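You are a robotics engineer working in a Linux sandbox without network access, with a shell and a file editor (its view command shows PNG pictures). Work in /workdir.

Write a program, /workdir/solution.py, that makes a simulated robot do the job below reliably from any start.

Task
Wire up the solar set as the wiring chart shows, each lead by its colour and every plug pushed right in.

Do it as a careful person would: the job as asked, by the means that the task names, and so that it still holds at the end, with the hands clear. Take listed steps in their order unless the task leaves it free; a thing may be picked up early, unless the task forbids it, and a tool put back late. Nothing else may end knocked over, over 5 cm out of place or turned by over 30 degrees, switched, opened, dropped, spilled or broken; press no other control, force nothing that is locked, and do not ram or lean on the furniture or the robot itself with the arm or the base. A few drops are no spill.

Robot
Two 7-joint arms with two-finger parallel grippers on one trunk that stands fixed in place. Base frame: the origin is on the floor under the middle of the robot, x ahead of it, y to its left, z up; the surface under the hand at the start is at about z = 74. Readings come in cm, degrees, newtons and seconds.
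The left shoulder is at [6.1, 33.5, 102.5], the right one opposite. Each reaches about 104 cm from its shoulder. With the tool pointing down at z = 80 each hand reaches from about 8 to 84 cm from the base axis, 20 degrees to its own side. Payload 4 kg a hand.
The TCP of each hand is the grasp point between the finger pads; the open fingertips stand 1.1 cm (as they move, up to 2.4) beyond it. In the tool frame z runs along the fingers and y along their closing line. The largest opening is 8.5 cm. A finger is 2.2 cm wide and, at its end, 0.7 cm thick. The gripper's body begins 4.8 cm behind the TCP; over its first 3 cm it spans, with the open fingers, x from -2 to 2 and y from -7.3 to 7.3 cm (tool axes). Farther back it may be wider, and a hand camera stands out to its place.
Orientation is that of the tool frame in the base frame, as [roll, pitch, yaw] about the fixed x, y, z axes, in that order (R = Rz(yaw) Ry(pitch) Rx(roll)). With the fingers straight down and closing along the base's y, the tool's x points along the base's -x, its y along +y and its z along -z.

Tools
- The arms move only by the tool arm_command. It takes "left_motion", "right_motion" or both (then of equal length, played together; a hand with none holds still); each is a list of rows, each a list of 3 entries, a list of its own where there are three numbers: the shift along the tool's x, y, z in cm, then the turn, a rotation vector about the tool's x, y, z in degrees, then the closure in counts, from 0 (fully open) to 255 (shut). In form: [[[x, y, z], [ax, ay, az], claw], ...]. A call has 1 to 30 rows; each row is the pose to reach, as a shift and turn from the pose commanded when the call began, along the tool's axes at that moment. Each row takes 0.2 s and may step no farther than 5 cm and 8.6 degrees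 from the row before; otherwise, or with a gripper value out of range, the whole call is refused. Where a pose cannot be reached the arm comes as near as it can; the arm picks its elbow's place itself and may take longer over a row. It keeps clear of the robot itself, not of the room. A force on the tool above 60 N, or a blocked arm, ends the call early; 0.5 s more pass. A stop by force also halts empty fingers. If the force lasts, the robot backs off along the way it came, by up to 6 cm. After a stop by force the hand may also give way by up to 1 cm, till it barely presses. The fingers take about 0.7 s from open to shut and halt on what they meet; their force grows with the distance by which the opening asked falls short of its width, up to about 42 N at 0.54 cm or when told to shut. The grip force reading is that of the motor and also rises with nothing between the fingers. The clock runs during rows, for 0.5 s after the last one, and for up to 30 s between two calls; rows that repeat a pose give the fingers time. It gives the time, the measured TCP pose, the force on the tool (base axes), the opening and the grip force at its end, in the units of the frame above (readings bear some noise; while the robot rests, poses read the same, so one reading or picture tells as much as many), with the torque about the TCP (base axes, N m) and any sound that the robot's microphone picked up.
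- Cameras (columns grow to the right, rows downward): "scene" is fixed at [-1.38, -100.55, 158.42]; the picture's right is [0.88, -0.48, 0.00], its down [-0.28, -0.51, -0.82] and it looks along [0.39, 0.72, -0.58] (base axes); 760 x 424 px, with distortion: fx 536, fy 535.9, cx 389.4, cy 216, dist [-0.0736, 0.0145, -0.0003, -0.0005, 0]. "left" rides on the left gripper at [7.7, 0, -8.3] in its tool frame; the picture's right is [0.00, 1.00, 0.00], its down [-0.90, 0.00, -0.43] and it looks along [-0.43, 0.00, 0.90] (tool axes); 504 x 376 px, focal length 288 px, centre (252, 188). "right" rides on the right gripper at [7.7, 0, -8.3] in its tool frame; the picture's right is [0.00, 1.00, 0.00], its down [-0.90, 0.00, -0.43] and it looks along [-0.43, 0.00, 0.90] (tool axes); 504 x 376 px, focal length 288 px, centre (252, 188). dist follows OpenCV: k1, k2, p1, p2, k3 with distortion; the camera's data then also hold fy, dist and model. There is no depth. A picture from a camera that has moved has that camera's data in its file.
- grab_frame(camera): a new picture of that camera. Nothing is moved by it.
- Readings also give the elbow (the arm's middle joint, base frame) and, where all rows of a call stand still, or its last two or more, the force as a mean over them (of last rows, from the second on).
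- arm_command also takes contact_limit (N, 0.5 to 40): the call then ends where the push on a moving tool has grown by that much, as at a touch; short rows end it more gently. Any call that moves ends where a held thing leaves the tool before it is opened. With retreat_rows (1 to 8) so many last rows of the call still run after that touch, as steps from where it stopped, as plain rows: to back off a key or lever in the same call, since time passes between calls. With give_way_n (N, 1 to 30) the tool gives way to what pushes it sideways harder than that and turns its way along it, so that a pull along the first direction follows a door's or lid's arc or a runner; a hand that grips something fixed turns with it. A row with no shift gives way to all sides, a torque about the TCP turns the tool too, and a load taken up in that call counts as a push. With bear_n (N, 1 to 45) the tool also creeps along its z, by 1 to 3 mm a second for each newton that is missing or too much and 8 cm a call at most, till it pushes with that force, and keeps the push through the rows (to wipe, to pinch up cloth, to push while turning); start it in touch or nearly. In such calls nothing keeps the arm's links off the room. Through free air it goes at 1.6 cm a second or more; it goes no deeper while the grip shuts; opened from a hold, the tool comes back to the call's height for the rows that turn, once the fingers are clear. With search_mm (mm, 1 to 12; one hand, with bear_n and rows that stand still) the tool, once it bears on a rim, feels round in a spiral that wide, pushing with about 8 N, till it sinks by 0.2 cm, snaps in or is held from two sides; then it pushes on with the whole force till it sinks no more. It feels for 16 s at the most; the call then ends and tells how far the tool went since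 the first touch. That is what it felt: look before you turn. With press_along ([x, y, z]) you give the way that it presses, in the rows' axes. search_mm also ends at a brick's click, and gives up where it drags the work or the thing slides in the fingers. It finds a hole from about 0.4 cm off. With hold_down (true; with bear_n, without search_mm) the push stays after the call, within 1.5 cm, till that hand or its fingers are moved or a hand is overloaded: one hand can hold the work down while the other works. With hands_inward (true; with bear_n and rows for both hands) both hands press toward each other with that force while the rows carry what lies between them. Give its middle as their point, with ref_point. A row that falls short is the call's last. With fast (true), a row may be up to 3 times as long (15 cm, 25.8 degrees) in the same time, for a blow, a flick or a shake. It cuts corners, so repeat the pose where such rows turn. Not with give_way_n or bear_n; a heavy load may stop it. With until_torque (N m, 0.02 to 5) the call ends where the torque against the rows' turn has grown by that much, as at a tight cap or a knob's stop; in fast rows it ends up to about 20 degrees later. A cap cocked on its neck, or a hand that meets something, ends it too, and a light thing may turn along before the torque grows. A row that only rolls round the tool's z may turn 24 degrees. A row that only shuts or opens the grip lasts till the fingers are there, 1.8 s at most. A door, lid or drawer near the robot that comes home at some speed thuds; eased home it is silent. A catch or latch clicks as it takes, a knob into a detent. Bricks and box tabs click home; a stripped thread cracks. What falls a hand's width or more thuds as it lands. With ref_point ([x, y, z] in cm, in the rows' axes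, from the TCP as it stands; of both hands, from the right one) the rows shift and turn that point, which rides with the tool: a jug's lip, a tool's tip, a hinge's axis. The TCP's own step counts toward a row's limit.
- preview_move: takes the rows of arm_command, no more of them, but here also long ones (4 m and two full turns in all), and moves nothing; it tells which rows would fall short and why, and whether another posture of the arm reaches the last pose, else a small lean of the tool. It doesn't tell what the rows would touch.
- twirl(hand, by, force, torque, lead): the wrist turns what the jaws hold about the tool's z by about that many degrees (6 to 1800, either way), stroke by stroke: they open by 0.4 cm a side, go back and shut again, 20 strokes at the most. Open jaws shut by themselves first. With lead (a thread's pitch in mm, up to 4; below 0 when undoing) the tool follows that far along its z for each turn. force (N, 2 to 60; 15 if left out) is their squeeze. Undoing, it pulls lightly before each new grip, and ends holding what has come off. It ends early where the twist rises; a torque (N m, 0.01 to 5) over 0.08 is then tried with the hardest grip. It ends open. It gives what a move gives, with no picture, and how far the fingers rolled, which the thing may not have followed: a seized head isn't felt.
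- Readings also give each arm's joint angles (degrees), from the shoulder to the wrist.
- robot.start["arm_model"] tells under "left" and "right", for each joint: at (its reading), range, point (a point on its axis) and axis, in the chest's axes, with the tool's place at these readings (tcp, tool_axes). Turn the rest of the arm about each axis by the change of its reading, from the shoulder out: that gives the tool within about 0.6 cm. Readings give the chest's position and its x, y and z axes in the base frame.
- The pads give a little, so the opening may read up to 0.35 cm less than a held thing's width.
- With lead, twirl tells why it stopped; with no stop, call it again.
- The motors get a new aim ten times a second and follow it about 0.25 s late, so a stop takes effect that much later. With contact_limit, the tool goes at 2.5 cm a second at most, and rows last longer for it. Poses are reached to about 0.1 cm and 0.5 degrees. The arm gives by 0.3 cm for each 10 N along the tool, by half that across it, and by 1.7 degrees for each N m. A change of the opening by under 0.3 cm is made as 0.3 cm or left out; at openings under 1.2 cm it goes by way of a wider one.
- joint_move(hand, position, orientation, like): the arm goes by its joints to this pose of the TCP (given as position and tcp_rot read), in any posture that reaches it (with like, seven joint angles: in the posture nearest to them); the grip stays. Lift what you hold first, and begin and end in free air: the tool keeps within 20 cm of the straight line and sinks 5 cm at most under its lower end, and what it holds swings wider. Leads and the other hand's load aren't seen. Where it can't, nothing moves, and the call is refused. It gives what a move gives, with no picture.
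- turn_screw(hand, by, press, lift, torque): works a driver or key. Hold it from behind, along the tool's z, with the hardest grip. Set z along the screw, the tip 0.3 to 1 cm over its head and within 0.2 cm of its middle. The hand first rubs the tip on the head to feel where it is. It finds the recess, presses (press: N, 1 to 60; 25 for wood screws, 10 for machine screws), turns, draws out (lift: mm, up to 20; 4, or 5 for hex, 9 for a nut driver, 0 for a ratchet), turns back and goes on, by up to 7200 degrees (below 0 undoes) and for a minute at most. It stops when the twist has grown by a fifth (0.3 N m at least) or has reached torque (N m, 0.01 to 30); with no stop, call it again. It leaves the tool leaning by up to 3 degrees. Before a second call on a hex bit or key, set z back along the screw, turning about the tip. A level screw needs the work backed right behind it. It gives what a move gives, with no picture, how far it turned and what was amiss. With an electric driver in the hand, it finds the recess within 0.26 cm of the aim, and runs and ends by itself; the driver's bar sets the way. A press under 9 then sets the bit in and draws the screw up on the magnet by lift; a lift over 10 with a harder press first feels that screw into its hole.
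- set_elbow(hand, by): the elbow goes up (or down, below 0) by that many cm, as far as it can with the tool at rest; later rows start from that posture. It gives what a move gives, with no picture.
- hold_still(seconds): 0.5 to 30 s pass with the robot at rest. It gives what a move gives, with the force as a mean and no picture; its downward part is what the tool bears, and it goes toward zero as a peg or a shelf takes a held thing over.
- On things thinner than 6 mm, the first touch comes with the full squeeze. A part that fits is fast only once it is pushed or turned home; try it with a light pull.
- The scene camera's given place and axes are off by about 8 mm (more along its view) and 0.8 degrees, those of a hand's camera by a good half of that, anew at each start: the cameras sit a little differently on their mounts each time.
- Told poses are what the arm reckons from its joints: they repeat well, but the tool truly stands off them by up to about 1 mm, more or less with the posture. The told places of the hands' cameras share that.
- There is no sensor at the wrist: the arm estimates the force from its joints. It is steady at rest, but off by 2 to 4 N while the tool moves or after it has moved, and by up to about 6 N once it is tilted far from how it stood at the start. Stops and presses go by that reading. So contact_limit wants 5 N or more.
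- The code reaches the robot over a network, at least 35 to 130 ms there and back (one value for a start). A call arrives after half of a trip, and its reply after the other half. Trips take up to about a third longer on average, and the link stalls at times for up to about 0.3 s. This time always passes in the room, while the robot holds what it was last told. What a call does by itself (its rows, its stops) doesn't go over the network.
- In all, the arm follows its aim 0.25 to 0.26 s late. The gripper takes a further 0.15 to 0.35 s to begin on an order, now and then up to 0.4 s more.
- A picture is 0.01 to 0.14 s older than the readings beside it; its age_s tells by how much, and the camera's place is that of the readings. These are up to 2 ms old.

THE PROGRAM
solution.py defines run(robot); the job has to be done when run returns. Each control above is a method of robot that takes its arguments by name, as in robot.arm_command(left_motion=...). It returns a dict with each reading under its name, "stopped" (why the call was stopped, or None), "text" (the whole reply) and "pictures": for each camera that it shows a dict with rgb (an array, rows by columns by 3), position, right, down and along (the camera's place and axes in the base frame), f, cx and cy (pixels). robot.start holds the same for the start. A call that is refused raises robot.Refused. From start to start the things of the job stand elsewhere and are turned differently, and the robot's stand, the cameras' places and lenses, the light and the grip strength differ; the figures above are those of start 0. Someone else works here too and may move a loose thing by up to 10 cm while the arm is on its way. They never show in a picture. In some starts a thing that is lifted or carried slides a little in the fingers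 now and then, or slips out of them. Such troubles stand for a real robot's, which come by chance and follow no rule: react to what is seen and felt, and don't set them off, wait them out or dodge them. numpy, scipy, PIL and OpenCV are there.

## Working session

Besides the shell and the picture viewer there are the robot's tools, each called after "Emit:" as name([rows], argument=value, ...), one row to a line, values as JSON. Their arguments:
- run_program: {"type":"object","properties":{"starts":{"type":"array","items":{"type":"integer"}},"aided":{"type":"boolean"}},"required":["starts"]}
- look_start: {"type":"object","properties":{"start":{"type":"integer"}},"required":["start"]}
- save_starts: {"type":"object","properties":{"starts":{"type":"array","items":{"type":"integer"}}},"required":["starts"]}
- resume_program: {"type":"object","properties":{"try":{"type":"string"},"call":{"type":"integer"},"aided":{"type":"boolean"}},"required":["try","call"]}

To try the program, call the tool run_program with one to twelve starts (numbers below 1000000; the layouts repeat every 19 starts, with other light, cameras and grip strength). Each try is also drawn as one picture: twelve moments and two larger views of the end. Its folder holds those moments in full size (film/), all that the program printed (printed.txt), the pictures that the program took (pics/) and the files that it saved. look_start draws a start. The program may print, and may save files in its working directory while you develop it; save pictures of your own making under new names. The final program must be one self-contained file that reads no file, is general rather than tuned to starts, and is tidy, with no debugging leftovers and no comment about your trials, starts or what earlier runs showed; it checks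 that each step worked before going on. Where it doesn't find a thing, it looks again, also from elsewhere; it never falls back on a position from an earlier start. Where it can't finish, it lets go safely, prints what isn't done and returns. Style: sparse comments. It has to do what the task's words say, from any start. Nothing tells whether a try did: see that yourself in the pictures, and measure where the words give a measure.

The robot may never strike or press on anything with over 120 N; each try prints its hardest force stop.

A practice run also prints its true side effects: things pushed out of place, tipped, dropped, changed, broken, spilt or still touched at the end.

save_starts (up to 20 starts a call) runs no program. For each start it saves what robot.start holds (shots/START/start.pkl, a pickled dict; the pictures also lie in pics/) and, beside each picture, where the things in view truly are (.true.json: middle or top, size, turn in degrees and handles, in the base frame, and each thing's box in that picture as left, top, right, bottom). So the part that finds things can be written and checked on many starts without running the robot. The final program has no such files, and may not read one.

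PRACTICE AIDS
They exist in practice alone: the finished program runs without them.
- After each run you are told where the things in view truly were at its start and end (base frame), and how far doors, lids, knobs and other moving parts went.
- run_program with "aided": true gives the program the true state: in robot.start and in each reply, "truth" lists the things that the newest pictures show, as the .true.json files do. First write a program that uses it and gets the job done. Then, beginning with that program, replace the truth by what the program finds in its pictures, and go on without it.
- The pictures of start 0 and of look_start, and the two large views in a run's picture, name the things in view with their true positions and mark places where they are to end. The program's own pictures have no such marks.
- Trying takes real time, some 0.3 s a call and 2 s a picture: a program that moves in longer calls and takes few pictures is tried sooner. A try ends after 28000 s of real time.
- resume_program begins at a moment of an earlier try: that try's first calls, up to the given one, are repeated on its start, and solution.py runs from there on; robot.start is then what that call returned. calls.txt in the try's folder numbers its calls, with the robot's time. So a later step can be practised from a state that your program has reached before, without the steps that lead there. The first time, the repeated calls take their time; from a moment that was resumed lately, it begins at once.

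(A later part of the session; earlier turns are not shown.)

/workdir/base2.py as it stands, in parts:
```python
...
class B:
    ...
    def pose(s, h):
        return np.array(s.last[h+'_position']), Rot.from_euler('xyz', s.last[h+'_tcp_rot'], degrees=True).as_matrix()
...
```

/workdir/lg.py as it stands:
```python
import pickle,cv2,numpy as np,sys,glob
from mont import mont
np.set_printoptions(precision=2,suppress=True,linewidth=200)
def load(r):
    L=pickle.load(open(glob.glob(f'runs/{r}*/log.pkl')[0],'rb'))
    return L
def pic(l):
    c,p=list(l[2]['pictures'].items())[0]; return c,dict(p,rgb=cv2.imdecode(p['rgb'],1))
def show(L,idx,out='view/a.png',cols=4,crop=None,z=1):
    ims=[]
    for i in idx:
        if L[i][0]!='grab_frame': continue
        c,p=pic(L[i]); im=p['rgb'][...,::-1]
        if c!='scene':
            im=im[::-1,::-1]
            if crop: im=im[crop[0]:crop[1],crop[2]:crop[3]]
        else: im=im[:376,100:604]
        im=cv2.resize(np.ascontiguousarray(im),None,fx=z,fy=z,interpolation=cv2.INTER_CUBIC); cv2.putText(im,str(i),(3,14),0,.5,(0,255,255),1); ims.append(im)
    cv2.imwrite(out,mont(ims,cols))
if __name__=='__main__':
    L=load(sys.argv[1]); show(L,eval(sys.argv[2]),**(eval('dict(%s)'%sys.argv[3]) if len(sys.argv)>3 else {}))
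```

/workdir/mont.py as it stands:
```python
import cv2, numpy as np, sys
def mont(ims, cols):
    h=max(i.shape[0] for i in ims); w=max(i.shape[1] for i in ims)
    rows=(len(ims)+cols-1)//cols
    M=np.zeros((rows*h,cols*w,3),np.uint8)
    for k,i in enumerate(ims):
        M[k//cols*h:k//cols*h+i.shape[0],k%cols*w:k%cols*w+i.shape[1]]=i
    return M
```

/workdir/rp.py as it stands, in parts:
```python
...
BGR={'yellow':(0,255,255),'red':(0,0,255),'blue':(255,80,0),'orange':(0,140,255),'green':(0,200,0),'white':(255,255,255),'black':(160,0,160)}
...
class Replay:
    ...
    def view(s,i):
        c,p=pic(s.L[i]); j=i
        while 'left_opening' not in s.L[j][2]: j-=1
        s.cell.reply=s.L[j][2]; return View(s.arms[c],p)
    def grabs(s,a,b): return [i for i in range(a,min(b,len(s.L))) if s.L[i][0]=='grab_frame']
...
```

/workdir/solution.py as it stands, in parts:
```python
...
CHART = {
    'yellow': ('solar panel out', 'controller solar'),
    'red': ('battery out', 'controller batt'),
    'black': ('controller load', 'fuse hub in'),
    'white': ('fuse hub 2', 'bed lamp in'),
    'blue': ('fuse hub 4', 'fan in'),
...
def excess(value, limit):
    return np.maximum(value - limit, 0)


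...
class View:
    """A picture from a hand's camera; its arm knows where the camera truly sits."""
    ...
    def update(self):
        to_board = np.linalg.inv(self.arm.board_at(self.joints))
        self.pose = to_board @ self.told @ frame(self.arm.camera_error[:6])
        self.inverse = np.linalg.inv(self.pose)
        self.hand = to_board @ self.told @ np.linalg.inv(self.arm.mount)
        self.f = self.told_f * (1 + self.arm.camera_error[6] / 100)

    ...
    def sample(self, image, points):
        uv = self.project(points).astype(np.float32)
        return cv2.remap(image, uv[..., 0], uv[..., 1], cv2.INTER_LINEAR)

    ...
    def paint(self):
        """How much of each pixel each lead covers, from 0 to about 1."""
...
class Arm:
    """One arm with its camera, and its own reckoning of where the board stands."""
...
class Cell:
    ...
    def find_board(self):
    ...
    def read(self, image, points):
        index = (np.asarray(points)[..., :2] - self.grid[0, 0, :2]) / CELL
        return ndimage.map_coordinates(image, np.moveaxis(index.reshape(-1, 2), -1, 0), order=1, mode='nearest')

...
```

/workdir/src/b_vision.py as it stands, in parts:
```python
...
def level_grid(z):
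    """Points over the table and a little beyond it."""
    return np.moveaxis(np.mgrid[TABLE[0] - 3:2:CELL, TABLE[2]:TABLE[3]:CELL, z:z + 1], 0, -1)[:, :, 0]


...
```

```bash
cd /workdir && cat src/d_job.py; cat build.sh dev_shim.py
```

```text
# ---------------------------------------------------------------- the job

STAND_OFF = -14.0
CARRY_HEIGHT = 9.5
LEAD_LENGTH = 42.0

Plan = collections.namedtuple('Plan', 'cost arm plug grasp spot goal socket')


def grasp_of(plug, roll=0.0):
    """The hand's place to take a plug's body, a little behind its middle, just clear of the table."""
    return place_of(plug @ frame([0, 0, 0, 0, 0, roll]) @ frame([-0.38, 0, 0.025 * abs(roll) - 0.31, 0, 12]))


def clear_grasps(plug):
    """The most upright grasp that keeps off the boxes, if any, in a list."""
    grasps = (grasp_of(plug, roll) for roll in (0, 3, -3, 6, -6, 9, -9))
    return [grasp for grasp in grasps if is_clear(grasp, margin=0.3)][:1]


def seat(socket, roll=0.0):
    """The pose of a plug that is home in its socket."""
    return frame([*(SOCKETS[socket] - [1.35, 0, 0]), 0, 0, roll])


def hanging_over(spot, yaw):
    """The hand's place from which the lead hangs down over a spot."""
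    return np.r_[spot + 6 * heading(yaw), LEAD_LENGTH + 2, yaw, 35, 0]


def carry_path(arm, grasp, spot, goal):
    """From a grasp to above the goal. With a spot, the whole lead is lifted and its far end laid there."""
    up = np.r_[grasp[:2], CARRY_HEIGHT, grasp[3:]]
    out, end = (np.r_[min(p[0], STAND_OFF), p[1], CARRY_HEIGHT, p[3:]] for p in (grasp, goal))
    if spot is None:
        return [up, out, end]
    top = hanging_over(spot, goal[3])
    turned = [np.r_[out[:2], height, goal[3], pitch, 0] for height, pitch in ((34, 35), (27, 30), (20, 20), (12, 12))]
    risen = turned[np.argmin(arm.strain(turned) + [0, 5, 10, 15])]
    height = max(LEAD_LENGTH - 1 - np.linalg.norm(end[:2] - top[:2]), CARRY_HEIGHT)
    return [up, out, turned[-1], risen, top, shifted(top, z=-3), np.r_[end[:2], height, end[3:]], end]


class Cell:
    def __init__(self, robot):
        self.robot, self.reply = robot, robot.start
        self.arms = [Arm(self, side) for side in ('left', 'right')]
        self.active = None
        self.seated = set()
        self.grid = level_grid(0.3)
        self.map = {colour: np.zeros(self.grid.shape[:2], np.float32) for colour in CHART}
        self.tried = {colour: [] for colour in CHART}

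    def find_board(self):
        views = [View(arm, self.robot.start['pictures'][arm.side]) for arm in self.arms]
        spots = [dark_spots(view) for view in views]
        votes, place = match_row(np.concatenate(spots))
        for (yaw, tilt), arm in itertools.product(((0, 25), (-40, 25), (40, 25), (0, 45)), self.arms):
            if votes < 7.5 and arm.move(np.r_[arm.place[:2], max(arm.place[2], 32), yaw, tilt, 0], rest=2):
                spots.append(dark_spots(arm.look()))
                votes, place = max((votes, place), match_row(spots[-1]), match_row(np.concatenate(spots[-2:])), key=first)
        dbg('board', votes, place)
        if votes < 5.5:
            raise Trouble('the solar set was not found')
        for view in views:
            view.arm.site = view.arm.board = frame(place + [0, 0, TABLE_HEIGHT, 0])
            view.update()
            self.note(view)

    def use(self, arm):
        if arm is not self.active:
            for other in self.arms:
                if other is not arm:
                    other.park()
            self.active = arm
        if not arm.calibrated and not arm.calibrate():
            raise Trouble(f'the {arm.side} camera could not be set right')

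    def note(self, view):
        paint = view.paint()
        seen = view.sample(view.table.astype(np.float32), self.grid) > 0.99
        for colour in CHART:
            self.map[colour][seen] = view.sample(paint[colour], self.grid)[seen]

    def look_from(self, options):
        """A picture by the arm that gets most easily to one of the (cost, place) options."""
        def effort(arm):
            return min(arm.turns(options), key=first, default=[999])[0] + 12 * (arm is not self.active)

        for arm in sorted(self.arms, key=effort):
            self.use(arm)
            if arm.go(options):
                view = arm.look()
                self.note(view)
                return view
        raise Trouble('no arm can look there')

    def overview(self, y):
        """A picture of the table's whole depth round y."""
        return self.look_from([(0.5 * abs(side) + 0.3 * abs(yaw) + tilt,
                                np.r_[np.array([-14, y + side]) - back * heading(yaw), 25, yaw, tilt, 0])
                               for side in (0, -8, 8, -16, 16) for yaw in (0, -30, 30) for tilt, back in ((0, 4), (15, 11))])

    def find(self, colour):
        """The loose plugs of a lead, looked for where it was last seen and then all over the table."""
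        cells = self.grid[self.map[colour] * on_table(self.grid, 2) > 0.5]
        likely = [np.median(cells[:, 1])] if len(cells) > 50 else []
        for y in likely + [-40, -10, -70, 10, -90]:
            plugs = [(pose, overlap) for pose, overlap in find_plugs(self.overview(y), colour)
                     if not any(pose[0, 3] > -5 and abs(pose[1, 3] - SOCKETS[socket][1]) < 3
                                for socket in self.seated & set(CHART[colour]))]
            dbg('find', colour, y, *[np.r_[place_of(p)[[0, 1, 3]].round(1), o] for p, o in plugs[:3]])
            if plugs and plugs[0][1] > 0.66:
                return [plug for plug in plugs[:3] if plug[1] > plugs[0][1] - 0.12]
        raise Trouble(f'no loose {colour} plug was seen')

    def read(self, image, points):
        index = (np.asarray(points)[..., :2] - self.grid[0, 0, :2]) / CELL
        return ndimage.map_coordinates(image, np.moveaxis(index.reshape(-1, 2), -1, 0), order=1, mode='nearest')

    def clutter(self, colour):
        return np.max([self.map[c] for c in CHART if c != colour], axis=0) * on_table(self.grid, 1)

    def hindrance(self, colour, plug):
        """How much lies where the fingers would come down, from 0 to 1."""
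        points = np.mgrid[-1.7:0.95:0.15, -2:2.05:0.15, 0:1].reshape(3, -1).T
        cover = self.read(self.clutter(colour), apply(plug, points))
        cover = np.maximum(cover, self.read(self.map[colour], apply(plug, points)) * (np.abs(points[:, 1]) > 1.2))
        return min(1.0, 8 * np.mean(cover > 0.5))

    def staleness(self, colour, xy):
        return 40 * sum(np.linalg.norm(xy - before) < 2.5 for before in self.tried[colour])

    def plans(self, colour, plugs):
        """Ways to take a plug to a socket, or else to a better place on the table; the easiest first."""
        empty = set(CHART[colour]) - self.seated
        anchors = [SOCKETS[socket][:2] for socket in set(CHART[colour]) - empty]
        seats = [(1.5 * abs(roll), grasp_of(seat(socket, roll)), socket) for socket in sorted(empty) for roll in (0, -12, 12, -24, 24)]
        seats = {arm: arm.turns([option for option in seats if is_clear(option[1], self.seated, 0.2)]) for arm in self.arms}
        room = ndimage.distance_transform_edt(self.clutter(colour) < 0.5) * CELL

        def lying(xy, yaw, sockets):
            """How ill a plug would lie there, to be taken to one of the sockets."""
            onward = min((strain + cost + 0.1 * abs(grasp[3] - goal[3]) for arm in self.arms
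                          for strain, grasp in arm.turns([(0, grasp_of(frame([*xy, 0.6, yaw])))])
                          for cost, goal, socket in seats[arm] if socket in sockets), default=150)
            return onward + 15 * excess(4.5, self.read(room, [xy, xy - 1.5 * heading(yaw)]).min())

        @functools.cache
        def spots(y, sockets):
            places = [(np.array([x, y + side]), np.degrees(np.arctan2(side, x + 18)), abs(x + 18) + 0.5 * abs(abs(side) - 19))
                      for x in (-12, -15, -18, -21, -23) for side in (-26, -22, -18, -14, 14, 18, 22, 26)]
            return [(cost + lying(xy, yaw, sockets), xy) for xy, yaw, cost in places if on_table(xy, 5)]

        def lays(arm, goal, socket):
            if anchors:
                return [(0, None)]
            options = spots(round(goal[1]), frozenset(empty - {socket}))
            strains = arm.strain([hanging_over(xy, goal[3]) for _, xy in options])
            return [options[k] for k in np.argsort(strains + [cost for cost, _ in options])[:3]]

        rests = [(100 + lying(xy, yaw, empty) + self.staleness(colour, xy), grasp_of(frame([*xy, 0.68, yaw])), None)
                 for xy in np.mgrid[-22:-13:4.0, -84:16:4.0].reshape(2, -1).T for yaw in (-90, 0, 90)
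                 if all(np.linalg.norm(xy - anchor) < 30 for anchor in anchors)]
        takes = [(80 * self.hindrance(colour, plug) + 100 * (plugs[0][1] - overlap) + 2 * abs(grasp[5])
                  + self.staleness(colour, plug[:2, 3]), grasp, plug) for plug, overlap in plugs for grasp in clear_grasps(plug)]
        plans = []
        for arm in self.arms:
            goals = [option for socket in sorted(empty) for option in [o for o in seats[arm] if o[2] == socket][:4]]
            for (taking, grasp, plug), (cost, goal, socket) in itertools.product(arm.turns(takes), goals + arm.turns(rests)[:4]):
                effort, spot = min(((laying + arm.effort(carry_path(arm, grasp, spot, goal)), spot)
                                    for laying, spot in lays(arm, goal, socket)), key=first)
                plans.append(Plan(taking + cost + effort + 20 * (arm is not self.active), arm, plug, grasp, spot, goal, socket))
        return sorted((plan for plan in plans if plan.cost < np.inf), key=first)

    def sight(self, arm, colour, plug, place):
        """A picture from near a plug, and where it shows the plug."""
        if not arm.reach(place):
            raise Trouble('the hand did not get to the plug')
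        view = arm.look()
        self.note(view)
        near = [(np.linalg.norm(pose[:2, 3] - plug[:2, 3]), pose) for pose, overlap in find_plugs(view, colour) if overlap > 0.62]
        distance, pose = min(near, key=first, default=(np.inf, None))
        if distance > 2.5:
            raise Trouble('the plug is not where it was')
        return view, pose

    def pick(self, arm, colour, plug, grasp):
        """Takes a plug by its body; gives the hand's pose as seen from the plug."""
        def grasp_at(pose):
            if not clear_grasps(pose):
                raise Trouble('the plug lies too near the boxes')
            return place_of(frame(clear_grasps(pose)[0]), grasp[3])

        above, plug = self.sight(arm, colour, plug, shifted(grasp, z=6))
        grasp = grasp_at(plug)
        sides = [shifted(grasp, *(step * heading(grasp[3] + 90)), z=7) for step in (7, -7, 5, -5)]
        sides = [side for side in sides if is_clear(side, self.seated, 1.5)] + [shifted(grasp, z=12)]
        aside, _ = self.sight(arm, colour, plug, sides[np.argmin(arm.strain(sides) + 4 * np.arange(len(sides)))])
        lifted, overlap = fit_plug([above, aside], colour, plug, [1, 1, 0.5, 20, 10])
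        dbg('hover', place_of(plug), place_of(lifted), overlap, self.hindrance(colour, lifted))
        if overlap < 0.62:
            raise Trouble('the plug was not seen well')
        x, y, z, yaw, pitch, _ = place_of(lifted)
        plug = lifted if z > 0.72 else fit_plug([above, aside], colour, frame([x, y, 0.6, yaw]), [1, 1, 0, 20, 0], (0.35,))[0]
        grasp = grasp_at(plug)
        arm.settle(shifted(grasp, z=6), grasp)
        opening = arm.grip(SHUT)
        hold = place_of(np.linalg.inv(plug @ frame([0, 0, 0, 0, 0, grasp[5]])) @ frame(arm.actual))
        dbg('gripped', opening, arm.reading('finger_force'), hold, arm.force())
        if not 1.0 < opening < 1.35:
            self.let_go(arm)
            raise Trouble('the fingers missed the plug')
        return frame(hold * [1, 0, 1, 0, 1, 0])

    def let_go(self, arm):
        arm.move(arm.actual)
        arm.grip(GAP)
        arm.move(shifted(arm.place, x=-1, z=6))

    def put_down(self, arm, colour):
        """Lays what the hand holds on a free place of the table close by."""
        here = arm.place
        if arm.opening > 0.3:
            room = ndimage.distance_transform_edt(self.clutter(colour) < 0.5) * CELL
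            places = [np.r_[x, here[1] + side, 0.45, here[3], 12, 0] for x in range(-22, -11, 2) for side in range(-8, 9, 2)]
            costs = (15 * excess(3.5, self.read(room, places)) + arm.strain(places)
                     + np.linalg.norm((places - here)[:, :2], axis=1))
            place = places[np.argmin(costs)]
            arm.move(shifted(here, z=excess(CARRY_HEIGHT, here[2])), shifted(place, z=CARRY_HEIGHT), place, step=3)
        self.let_go(arm)

    def push(self, arm, home):
        """Pushes along the socket, ever harder, till the plug snaps in."""
        lead, depth, reached = arm.lead(home), -0.6, []
        for force in (7, 13, 19, 25, 31, 37):
            aim = shifted(home, x=depth) + force * lead
            going = arm.send([(arm.place + aim) / 2, aim, aim])
            reached.append(arm.actual[0] - home[0])
            dbg('push', force, arm.actual - home, arm.force(), 'snap' in self.reply['text'], arm.opening)
            if 'snap' in self.reply['text']:
                return True
            if not going or reached[-1] > 0.55 or (force == 19 and reached[-1] < reached[0] + 0.1):
                break
            depth = reached[-1] + (0.15 if force < 12 else 0.35)
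        return False

    def insert(self, arm, socket, hold, goal):
        home = place_of(seat(socket, goal[5]) @ hold, goal[3])
        arm.look()
        if not arm.settle(shifted(home, x=-4, z=4), shifted(home, x=-2.5, z=0.5), shifted(home, x=-1.7)):
            return False
        arm.look()
        snapped = self.push(arm, home)
        if snapped:
            self.let_go(arm)
            self.seated.add(socket)
        else:
            arm.move(arm.actual, shifted(home, x=-3), step=1)
        return snapped

    def advance(self, colour):
        """Takes one plug of a lead to its socket, or to where it can be taken from next."""
        for cost, arm, plug, grasp, spot, goal, socket in self.plans(colour, self.find(colour))[:8]:
            self.use(arm)
            arm.claw = GAP
            if arm.reach(shifted(grasp, z=6)) and arm.can_follow([grasp, *carry_path(arm, grasp, spot, goal), shifted(goal, x=1)]):
                break
            dbg('cannot', arm.side, grasp[[0, 1, 3, 5]].round(), spot, goal[[0, 1, 3, 5]].round(), socket, _REC[0].log[-1][2].get('text', '')[17:150])
        else:
            raise Trouble(f'no {colour} plug can be taken')
        dbg('plan', cost, arm.side, grasp[[0, 1, 3, 5]].round(), spot, goal[[0, 1, 3, 5]].round(), socket)
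        self.tried[colour].append(plug[:2, 3])
        hold = self.pick(arm, colour, plug, grasp)
        path = carry_path(arm, arm.place, spot, goal)
        if spot is None:
            carried = arm.move(*path, step=3, rest=2)
        else:
            carried = arm.move(*path[:-3], rest=3) and arm.move(*path[-3:], step=3, rest=2)
        dbg('carried', carried, arm.opening, arm.force(), self.reply['t'])
        if not carried or arm.opening < 1.0:
            self.put_down(arm, colour)
            raise Trouble('the plug could not be carried')
        if not socket:
            arm.settle(goal)
            self.let_go(arm)
        elif not self.insert(arm, socket, hold, goal):
            self.put_down(arm, colour)
            raise Trouble('the plug did not go home')

    def wire(self):
        self.find_board()
        for colour in ORDER:
            for _ in range(5):
                if set(CHART[colour]) <= self.seated:
                    break
                try:
                    self.advance(colour)
                except Trouble as trouble:
                    dbg('TROUBLE', trouble)


ORDER = ['yellow', 'orange', 'black', 'red', 'green', 'white', 'blue']


def run(robot):
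    cell = Cell(robot)
    cell.wire()
    for arm in cell.arms:
        arm.park()
#!/bin/bash
cd /workdir
cat src/a_head.py src/b_vision.py src/c_arm.py src/d_job.py dev_shim.py > solution.py
[ -n "$1" ] && echo "$1" >> solution.py
python3 -m py_compile solution.py && wc -l solution.py


# ---- development only
import pickle as _pickle, time as _time, traceback as _tb
class _Rec:
    def __init__(s, robot):
        s.r=robot; s.Refused=robot.Refused; s.start=robot.start; s.log=[('start',{},s.pack(robot.start))]; s.t0=_time.time()
    def pack(s, reply):
        o=dict(reply)
        o['pictures']={c:dict(p,rgb=cv2.imencode('.png',p['rgb'])[1]) for c,p in reply.get('pictures',{}).items()}
        return o
    def __getattr__(s, name):
        def call(**kw):
            try: reply=getattr(s.r,name)(**kw)
            except s.Refused as e:
                s.log.append((name,kw,{'refused':str(e)})); dbg('REFUSED',name,e); raise
            s.log.append((name,kw,s.pack(reply)))
            if reply.get('stopped'): dbg('STOPPED',reply['stopped'][:110])
            return reply
        return call
_REC=[None]
import io as _io
_OUT=_io.StringIO() if 'DRY' not in globals() else None
def dbg(*a):
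    np.set_printoptions(precision=2,suppress=True,linewidth=200)
    r=_REC[0]
    print('[%d]'%(len(r.log)-1 if r else 0),*[round(float(x),2) if isinstance(x,(float,np.floating)) else ' '.join(str(x).split()) for x in a],file=_OUT,flush=True)
_run=run
def run(robot):
    rec=_REC[0]=_Rec(robot)
    try: _run(rec)
    except Exception: print(_tb.format_exc())
    finally:
        open('dbg.txt','w').write(_OUT.getvalue()); _pickle.dump(rec.log,open('log.pkl','wb')); print('wall %.0f s, cpu %.0f s'%(_time.time()-rec.t0,_time.process_time()))
```

View /workdir/start0/pics/000_scene.png

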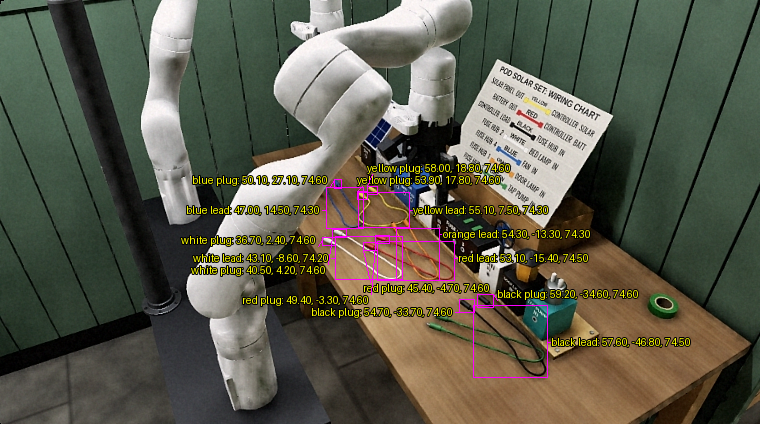

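```bash
cd /workdir && ls; cat t_ortho.py | head -40; cat t_dry.py; cat rp.py; cat t_see.py; cat sm.py; ls view | head -50
```

```text
__pycache__
ba0.py
ba1.py
base.py
base2.py
build.sh
cal0.pkl
candA.pkl
candB.pkl
coarse.pkl
dev_shim.py
geo.py
lg.py
mk_cand.py
mk_pairs.py
mont.py
pairs011.pkl
pics
prev.pkl
pv011.pkl
rp.py
runs
shots
sm.py
solution.py
src
src_v1
start0
t_board.py
t_cal.py
t_cal5.py
t_cand.py
t_col.py
t_dry.py
t_hand.py
t_ik.py
t_ins.py
t_lay.py
t_lin.py
t_mix.py
t_near.py
t_ortho.py
t_paint.py
t_pair.py
t_post.py
t_prev.py
t_push.py
t_q.py
t_room.py
t_see.py
view
import pickle,sys
DRY=1
exec(open('solution.py').read())
def dbg(*a): pass
from mont import mont
class R: Refused=KeyError
ims=[]
for k in range(19):
    r=R(); r.start=pickle.load(open(f'shots/{k}/start.pkl','rb'))
    Arm.move=lambda *a,**k: False
    c=Cell(r); views=[View(a,r.start['pictures'][a.side]) for a in c.arms]; c.find_board()
    x,y=np.meshgrid(np.arange(1,-32,-0.17),np.arange(14,-88,-0.17),indexing='ij'); G=np.stack([x,y,0*x+.3],-1)
    out=np.zeros(x.shape+(3,),np.uint8); best=np.full(x.shape,1e9)
    for v in views:
        v.update(); ok=v.sample(v.unhidden(),G)>.99; d=np.where(ok,np.linalg.norm(G-v.pose[:3,3],axis=-1),1e9); m=d<best
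        out[m]=v.sample(v.rgb,G)[m]; best=np.minimum(best,d)
    out=np.ascontiguousarray(out[...,::-1]); cv2.putText(out,str(k),(3,16),0,.6,(0,255,255),2); ims.append(out)
cv2.imwrite('view/a.png',mont(ims,3))
import pickle,sys,time
DRY=1
exec(open('solution.py').read())
class R:
    Refused=KeyError
for k in map(int,sys.argv[1:]):
    r=R(); r.start=pickle.load(open(f'shots/{k}/start.pkl','rb'))
    Arm.move=lambda *a,**k: False
    c=Cell(r); views=[View(a,r.start['pictures'][a.side]) for a in c.arms]; c.find_board()
    for v in views: v.update()
    for col in CHART:
        pl=max([find_plugs(v,col) for v in views],key=lambda p:sum(o for _,o in p[:2]))[:2]
        if not pl: continue
        t=time.time(); P=c.plans(col,pl)
        dbg(k,col,len(P),time.time()-t,*([P[0][0],P[0][1].side,P[0][3][[0,1,3]].round(),P[0][4],P[0][5][[0,1,3,5]].round(),P[0][6]] if P else [[place_of(p)[[0,1,3]] for p,_ in pl]]))
from lg import *
import re,time
DRY=1
exec(''.join(open(f'src/{n}.py').read() for n in ('a_head','b_vision','c_arm','d_job')))
def dbg(*a): print(*[round(float(x),2) if isinstance(x,(float,np.floating)) else x for x in a])
BGR={'yellow':(0,255,255),'red':(0,0,255),'blue':(255,80,0),'orange':(0,140,255),'green':(0,200,0),'white':(255,255,255),'black':(160,0,160)}
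def labels(v):
    P=v.paint(); S=np.array([P[c] for c in CHART]); k=S.argmax(0); m=np.minimum(S.max(0),1)
    im=(np.array([BGR[c] for c in CHART])[k]*m[...,None]).astype(np.uint8); im[v.free==0]=(60,60,60)
    return im
class O: pass
def nums(s): return [np.array(x.split(),float) for x in re.findall(r'\[([-\d.e+ ]+)\]',s)]
class Replay:
    def __init__(s,r):
        s.L=load(r); s.name=r; s.dbg=[]
        for l in open(glob.glob(f'runs/{r}*/dbg.txt')[0]):
            m=re.match(r'\[(\d+)\] (\w+) ?(.*)',l)
            if m: s.dbg.append((int(m[1]),m[2],m[3]))
        st=dict(s.L[0][2]); st['pictures']={c:dict(p,rgb=cv2.imdecode(p['rgb'],1)) for c,p in st['pictures'].items()}
        ro=O(); ro.start=st; s.cell=Cell(ro); s.arms={a.side:a for a in s.cell.arms}
        s.coarse=frame(nums([r for i,k,r in s.dbg if k=='board'][0])[0]+[0,0,74,0])
        for a in s.cell.arms:
            a.site=a.board=s.coarse; View(a,st['pictures'][a.side]).paint()
        for i,k,r in s.dbg:
            if k=='calibrated':
                a=s.arms[r.split()[0]]; n=nums(r); a.site=a.board=frame(n[1]); a.camera_error=n[2]; a.joint_error=n[3] if len(n)>3 else np.zeros(7)
    def view(s,i):
        c,p=pic(s.L[i]); j=i
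        while 'left_opening' not in s.L[j][2]: j-=1
        s.cell.reply=s.L[j][2]; return View(s.arms[c],p)
    def grabs(s,a,b): return [i for i in range(a,min(b,len(s.L))) if s.L[i][0]=='grab_frame']
    def colour(s,i): return [r.split()[0] for j,k,r in s.dbg if k=='find' and j<=i][-1]
    def truth(s,i,colour,arm):
        return [(apply(np.linalg.inv(arm.board),x['centre']),x.get('tilt_deg',x.get('tilt'))) for x in s.L[i][2].get('truth',[]) if x['name']==colour+' plug']
def outline(v,pose,im,col=(255,255,0),parts=None):
    t=np.radians(np.arange(0,360,15))
    for part in parts or (BODY,TAIL,PIN):
        pts=np.concatenate([np.c_[np.full(24,x),r*np.cos(t),r*np.sin(t)] for x,r in part])
        cv2.polylines(im,[cv2.convexHull((v.project(apply(pose,pts))*16).astype(np.int32))],True,col,1,cv2.LINE_AA,4)
from rp import *
# usage: run:call ... shows picture + labels for last grab at or before call
ims=[]
for a in sys.argv[1:]:
    r,i=a.split(':'); r=r if '_' in r else RUN+'_start'+r; RUN=r.split('_')[0]; R=Replay(r); g=R.grabs(0,int(i)+1)[-1]; v=R.view(g); col=R.colour(g+1)
    im=v.rgb[...,::-1].copy(); lab=labels(v); P=find_plugs(v,col)
    for p,o in P: outline(v,p,lab)
    print(a,g,col,[np.r_[place_of(p)[[0,1,3]].round(1),round(o,2)].tolist() for p,o in P],'true',[c.round(1).tolist() for c,t in R.truth(g,col,v.arm)])
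    for x in (im,lab):
        x=np.ascontiguousarray(x[::-1,::-1][60:]); cv2.putText(x,f'{r[-2:]}:{g}',(3,14),0,.5,(0,255,255),1); ims.append(x)
cv2.imwrite('view/a.png',mont(ims,4))
import sys,glob,re,collections
for f in sorted(glob.glob(f'runs/{sys.argv[1]}*/dbg.txt'),key=lambda f:int(re.search(r'start(\d+)',f)[1])):
    out=[];pend=''
    L=open(f).read().split('\n')
    for i,l in enumerate(L):
        m=re.match(r'\[(\d+)\] (\w+) ?(.*)',l)
        if not m: continue
        n,k,r=m.groups()
        if k=='find':
            c=r.split()[0][:3].upper()
            if c!=pend: out.append('| '+c); pend=c
        if k=='plan' and r.endswith('None'): out.append('move')
        if k=='push' and not re.match(r'\[\d+\] push',L[i+1]): out.append(('ok%s'%r.split()[0] if 'True' in r else 'NOSNAP@%s(%s)'%(n,r.split('[')[1].split()[0])))
        if k in('TROUBLE','STOPPED','REFUSED'): out.append('!%s@%s'%('_'.join(r.replace('the ','').split()[-3:]) if k=='TROUBLE' else k+':'+r[:40],n))
    o=[]
    for x in out:
        if o and x[0]=='!' and o[-1].split('@')[0]==x.split('@')[0]: o[-1]+='+'
        else: o.append(x)
    print(f.split('/')[1],' '.join(o))
a.png
b.png
c.png
charts.png
hand0.png
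hand1.png
hand2.png
hand3.png
hand4.png
scene0.png
scene1.png
scene2.png
```

```bash
cd /workdir && export OMP_NUM_THREADS=1 OPENBLAS_NUM_THREADS=1 && python3 t_ortho.py && python3 -c "
import cv2; print(cv2.imread('view/a.png').shape)"; python3 sm.py 011
```

```text
(1365, 1800, 3)
011_start0 | YEL ok19 ok19 | ORA ok19 !can_be_taken@131 NOSNAP@156(-1.22) !not_go_home@161 ok19 | BLA ok19 !plug_was_seen@239+++ | RED !where_it_was@312+++ !fingers_missed_plug@351 | GRE !fingers_missed_plug@367+ !STOPPED:stopped in row 1 (right hand): the held @399 ok19 ok19 | WHI move move move move move | BLU move ok19 ok19
011_start1 | YEL ok31 ok19 | ORA ok13 ok19 | BLA ok19 NOSNAP@200(0.7) !not_go_home@205 !plug_was_seen@227++ | RED NOSNAP@294(-0.98) !not_go_home@299 ok19 ok13 | GRE ok19 ok13 | WHI move !plug_was_seen@446+++ | BLU ok19 ok19
011_start2 | YEL ok19 ok19 | ORA ok19 ok25 | BLA !can_be_taken@148++++ | RED ok19 ok19 | GRE ok19 ok19 | WHI move move move move move | BLU move ok25 NOSNAP@441(-0.97) !not_go_home@446 ok19
011_start3 | YEL !can_be_taken@29++++ | ORA ok19 ok19 | BLA ok19 ok31 | RED ok19 ok25 | GRE ok19 !plug_was_seen@243+++ | WHI !where_it_was@311+ !not_seen_well@344++ | BLU ok19 ok25
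011_start4 | YEL ok19 ok19 | ORA ok19 ok19 | BLA ok19 NOSNAP@186(-0.69) !not_go_home@191 ok13 | RED ok19 ok19 | GRE !STOPPED:stopped in row 3 (right hand): the held @285 !not_be_carried@288 ok19 ok19 | WHI move move move move move | BLU move ok19 ok19
011_start5 | YEL ok19 ok19 | ORA NOSNAP@93(0.71) !STOPPED:stopped in row 4 (left hand): the held t@94 !not_go_home@97 NOSNAP@119(-0.91) !not_go_home@124 ok19 NOSNAP@196(-0.95) !not_go_home@201 ok19 | BLA ok19 NOSNAP@277(-0.34) !not_go_home@282 !can_be_taken@293++ | RED ok19 !plug_was_seen@349+++ | GRE ok19 ok19 | WHI move move move move move | BLU move ok25 ok19
011_start6 | YEL ok13 !where_it_was@54+ !fingers_missed_plug@77 !where_it_was@87 | ORA NOSNAP@114(-1.1) !not_go_home@119 ok13 NOSNAP@182(0.63) !not_go_home@186 !can_be_taken@189 !where_it_was@196 | BLA !plug_was_seen@222++++ | RED ok19 ok19 | GRE ok19 !fingers_missed_plug@450 NOSNAP@471(-1.15) !not_go_home@476 NOSNAP@498(0.72) !not_go_home@503 NOSNAP@523(-0.97) !not_go_home@528 | WHI move move move move move | BLU ok19 NOSNAP@682(-1.01) !not_go_home@687 ok25
011_start7 | YEL ok19 ok19 | ORA ok25 !fingers_missed_plug@132+ ok19 | BLA ok19 ok13 | RED ok19 NOSNAP@276(0.69) !not_go_home@281 NOSNAP@302(-0.7) !STOPPED:stopped in row 3 (left hand): the held t@303 NOSNAP@303(0.29) !not_go_home@307 !plug_was_seen@331 !can_be_taken@340 | GRE ok19 NOSNAP@390(-1.23) !not_go_home@395 ok19 | WHI move move move move move | BLU ok19 ok19
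```

View /workdir/view/a.png

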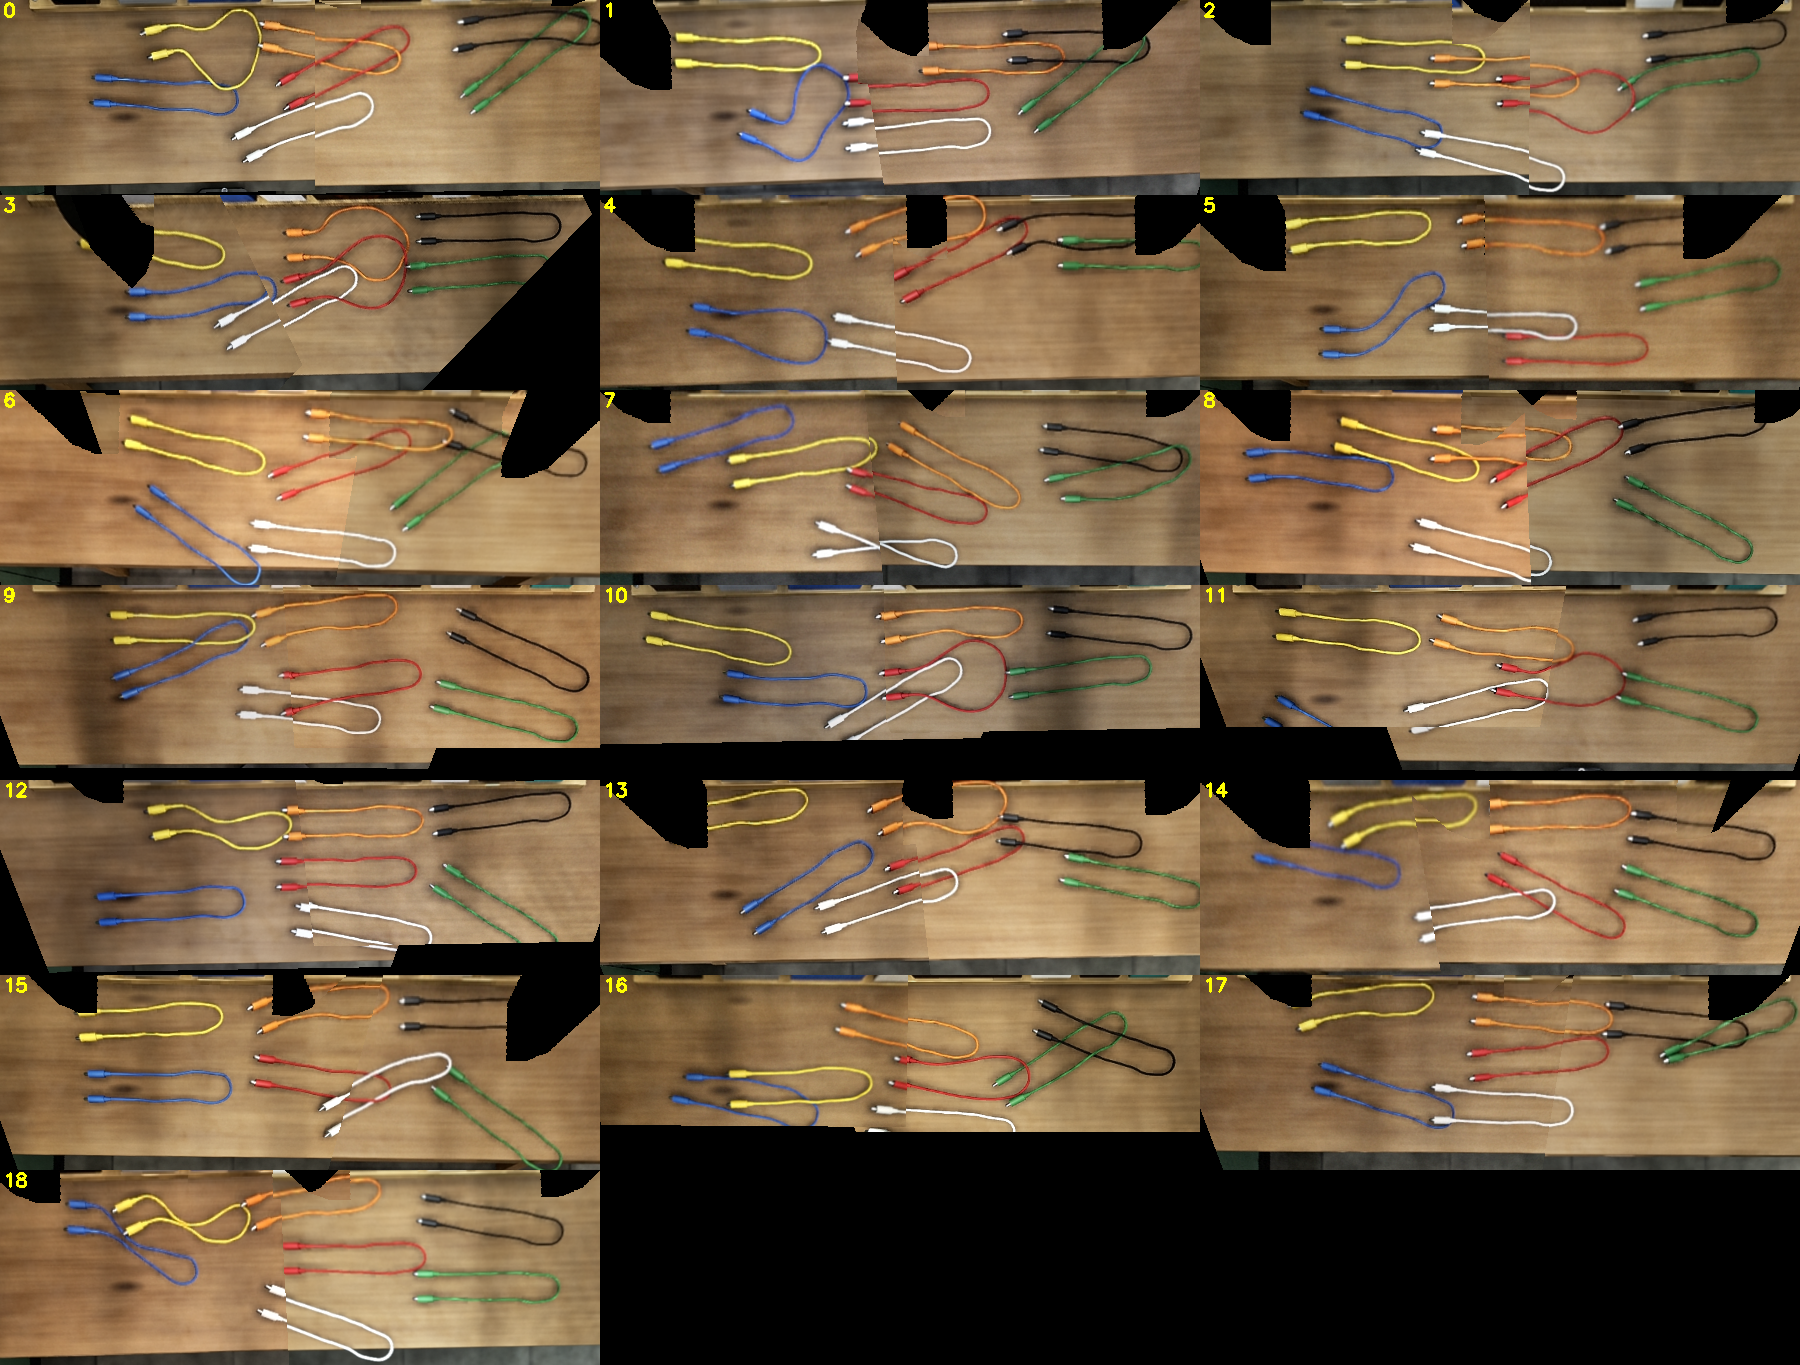

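```bash
cd /workdir && export OMP_NUM_THREADS=1 OPENBLAS_NUM_THREADS=1 && cat > t_cross.py <<'EOF'
import pickle,sys
DRY=1
exec(open('solution.py').read())
def dbg(*a): pass
from mont import mont
class R: Refused=KeyError
ims=[]
for k in range(19):
    r=R(); r.start=pickle.load(open(f'shots/{k}/start.pkl','rb'))
    Arm.move=lambda *a,**k: False
    c=Cell(r); views=[View(a,r.start['pictures'][a.side]) for a in c.arms]; c.find_board()
    net={}
    for v in views:
        v.update(); v.painted=None; P=v.paint(); seen=v.sample(v.table.astype(np.float32),c.grid)>.99
        M={col:np.minimum(v.sample(P[col],c.grid),1)*seen for col in CHART}
        disc=cv2.getStructuringElement(cv2.MORPH_ELLIPSE,(13,13))
        gap={col:cv2.morphologyEx(M[col],cv2.MORPH_BLACKHAT,disc) for col in CHART}
        for a,b in itertools.combinations(CHART,2):
            x,y=(excess(gap[a],.15)*M[b]).sum(),(excess(gap[b],.15)*M[a]).sum()
            if max(x,y)>0.7: net.setdefault((b,a) if x>y else (a,b),[]).append((round(float(max(x,y)),1),round(float(min(x,y)),1)))
    print(k,' '.join(f'{a[:3]}>{b[:3]}{v}' for (a,b),v in net.items()))
EOF
python3 t_cross.py; grep -h -A3 -m3 "find black" runs/011_start2*/dbg.txt | head -8; grep -h -m3 "find yellow" runs/011_start3*/dbg.txt
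```

```text
0 yel>ora[(2.3, 0.0)] red>whi[(2.9, 0.0)] red>ora[(3.5, 1.2)] whi>bla[(14.4, 8.0), (5.5, 0.0)] blu>bla[(0.9, 0.1), (1.2, 0.0)] blu>whi[(2.1, 0.0)] ora>red[(2.3, 1.3)]
1 yel>ora[(4.3, 0.0), (1.8, 0.0)] whi>bla[(8.0, 1.1), (9.1, 0.1)] blu>bla[(2.2, 0.0), (1.3, 0.0)] whi>blu[(1.3, 0.4)]
2 ora>yel[(1.7, 0.0), (1.1, 0.4)] red>ora[(2.3, 0.1)] whi>bla[(10.5, 0.3)] blu>bla[(0.7, 0.0), (0.8, 0.1)] whi>blu[(2.2, 0.4), (2.9, 0.0)] red>gre[(2.6, 0.0)]
3 whi>bla[(8.3, 1.5), (5.2, 0.1)] blu>bla[(1.2, 0.0)] blu>whi[(1.9, 0.9)] red>whi[(1.2, 0.4)] red>ora[(1.7, 0.0)]
4 whi>bla[(1.5, 0.0)]
5 red>whi[(2.3, 0.0)] bla>whi[(13.1, 10.0), (3.6, 0.0)] blu>bla[(1.9, 0.0)] blu>whi[(5.0, 1.2)] whi>blu[(4.8, 1.6)]
6 yel>ora[(5.1, 0.0), (13.4, 0.0)] whi>bla[(1.2, 0.4)] blu>whi[(0.8, 0.1)] whi>ora[(1.0, 0.0)]
7 whi>bla[(37.0, 27.6), (21.2, 13.9)] blu>bla[(3.8, 0.4), (1.7, 0.0)] blu>whi[(8.9, 4.2), (2.5, 1.3)] gre>whi[(2.2, 0.0), (1.0, 0.1)] ora>red[(2.3, 0.3)]
8 yel>ora[(31.7, 7.5)] red>ora[(2.5, 0.0), (1.7, 0.0)] whi>bla[(15.7, 0.4), (2.5, 0.0)] blu>bla[(1.8, 0.0)] whi>blu[(9.6, 0.5)] ora>yel[(4.1, 2.5)] whi>red[(0.9, 0.0)]
9 yel>ora[(7.9, 0.3), (14.1, 0.2)] red>whi[(1.5, 0.1)] whi>bla[(4.4, 1.5), (3.2, 0.7)] blu>bla[(1.0, 0.0), (1.4, 0.0)] whi>blu[(3.6, 3.3)] blu>whi[(1.0, 0.4)]
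10 red>whi[(0.8, 0.2), (1.4, 0.1)] bla>whi[(10.4, 3.4)] blu>whi[(0.9, 0.0)] whi>bla[(10.3, 0.0)] blu>bla[(1.2, 0.0)]
11 yel>ora[(26.7, 0.0), (20.1, 0.0)] red>whi[(2.6, 0.1)] whi>bla[(10.0, 5.3)] blu>bla[(1.0, 0.0)] blu>whi[(2.1, 0.0)]
12 whi>bla[(17.4, 3.8), (7.2, 0.0)] blu>bla[(2.8, 0.0), (0.7, 0.0)] blu>whi[(1.9, 0.8)] yel>ora[(2.3, 0.2)]
13 whi>bla[(10.5, 1.5)] blu>bla[(1.3, 0.4)] blu>whi[(1.6, 0.8)] yel>ora[(4.0, 0.0)] whi>red[(0.8, 0.0)] red>ora[(1.2, 0.0)]
14 whi>red[(1.0, 0.0), (1.7, 1.0)] yel>ora[(4.1, 0.0)] whi>bla[(4.4, 0.1)]
15 whi>red[(1.2, 0.0)] whi>bla[(9.3, 3.4)] blu>bla[(2.2, 0.0)] blu>whi[(2.8, 0.8), (1.0, 0.0)] yel>ora[(5.9, 0.0)] red>whi[(0.9, 0.0)] bla>whi[(3.0, 0.6)]
16 yel>ora[(1.3, 0.0), (1.4, 0.0)] whi>bla[(7.6, 1.3), (9.1, 0.1)] blu>bla[(0.7, 0.0), (1.1, 0.0)] whi>blu[(2.4, 1.3), (0.8, 0.1)] red>gre[(1.1, 0.0)]
17 whi>bla[(2.2, 0.2)] blu>bla[(0.7, 0.5)] whi>blu[(2.5, 0.4), (2.1, 1.0)] yel>ora[(28.1, 0.0)] yel>gre[(1.2, 0.0)] red>gre[(1.1, 0.0)] gre>whi[(0.8, 0.1)] ora>gre[(1.6, 0.0)]
18 red>blu[(1.2, 0.0)] whi>bla[(6.8, 0.6), (1.7, 0.0)] blu>bla[(1.1, 0.0)] whi>blu[(3.5, 1.0)]
[148] find black -62.8 [ -4.1 -62.7 98. 0.75]
[148] TROUBLE no black plug can be taken
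[151] find black -62.95 [ -4.1 -62.6 98.1 0.75] [ -1.5 -81.2 -83.7 0.61]
[151] TROUBLE no black plug can be taken
[152] find black -62.95 [ -4.1 -62.6 98.3 0.75] [ -1.5 -81.4 -83. 0.59]
[152] TROUBLE no black plug can be taken
[153] find black -62.95 [ -4.1 -62.6 98.2 0.75] [ -1.5 -81.4 -83.3 0.61]
[153] TROUBLE no black plug can be taken
[29] find yellow -18.1 [-7.5 -2.1 79.3 0.85] [-4.8 -9.7 78.9 0.62] [-3.9 -5.7 77. 0.6]
[32] find yellow -12.4 [-7.5 -2.1 78.8 0.87] [-3.3 -2.9 79.3 0.84]
[35] find yellow -10.15 [-7.5 -2.1 78.9 0.85] [ -5. -10.7 -101.2 0.6] [-4.4 -7.8 76.7 0.6]
```

```bash
cd /workdir && export OMP_NUM_THREADS=1 OPENBLAS_NUM_THREADS=1 && cat > t_map.py <<'EOF'
from rp import *
ims=[]
for a in sys.argv[1:]:
    r,i=a.split(':'); r=r if '_' in r else RUN+'_start'+r; RUN=r.split('_')[0]; R=Replay(r)
    f=[j for j,k,_ in R.dbg if k=='find' and j>=int(i)][0]; g=R.grabs(0,f+1)[-1]; v=R.view(g)
    G=level_grid(0.3); y=v.pose[1,3]; G=G[:,np.abs(G[0,:,1]-np.clip(y,-70,-4))<29.9][::-1,::-1]
    P=v.paint(); S=np.array([v.sample(P[c],G) for c in CHART]); k=S.argmax(0); m=np.minimum(S.max(0),1)
    lab=(np.array([BGR[c] for c in CHART])[k]*m[...,None]).astype(np.uint8)
    for x in (v.sample(v.rgb,G)[...,::-1],lab):
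        x=np.ascontiguousarray(x[:,:396]); cv2.putText(x,f'{r[-2:]}:{g}',(3,14),0,.5,(0,255,255),1); ims.append(x)
cv2.imwrite('view/a.png',mont(ims,4))
EOF
python3 t_map.py 011_start0:60 0:165 2:148 2:60 5:60 6:88 7:60 7:150 3:40 1:60
```

```text
(no output)
```

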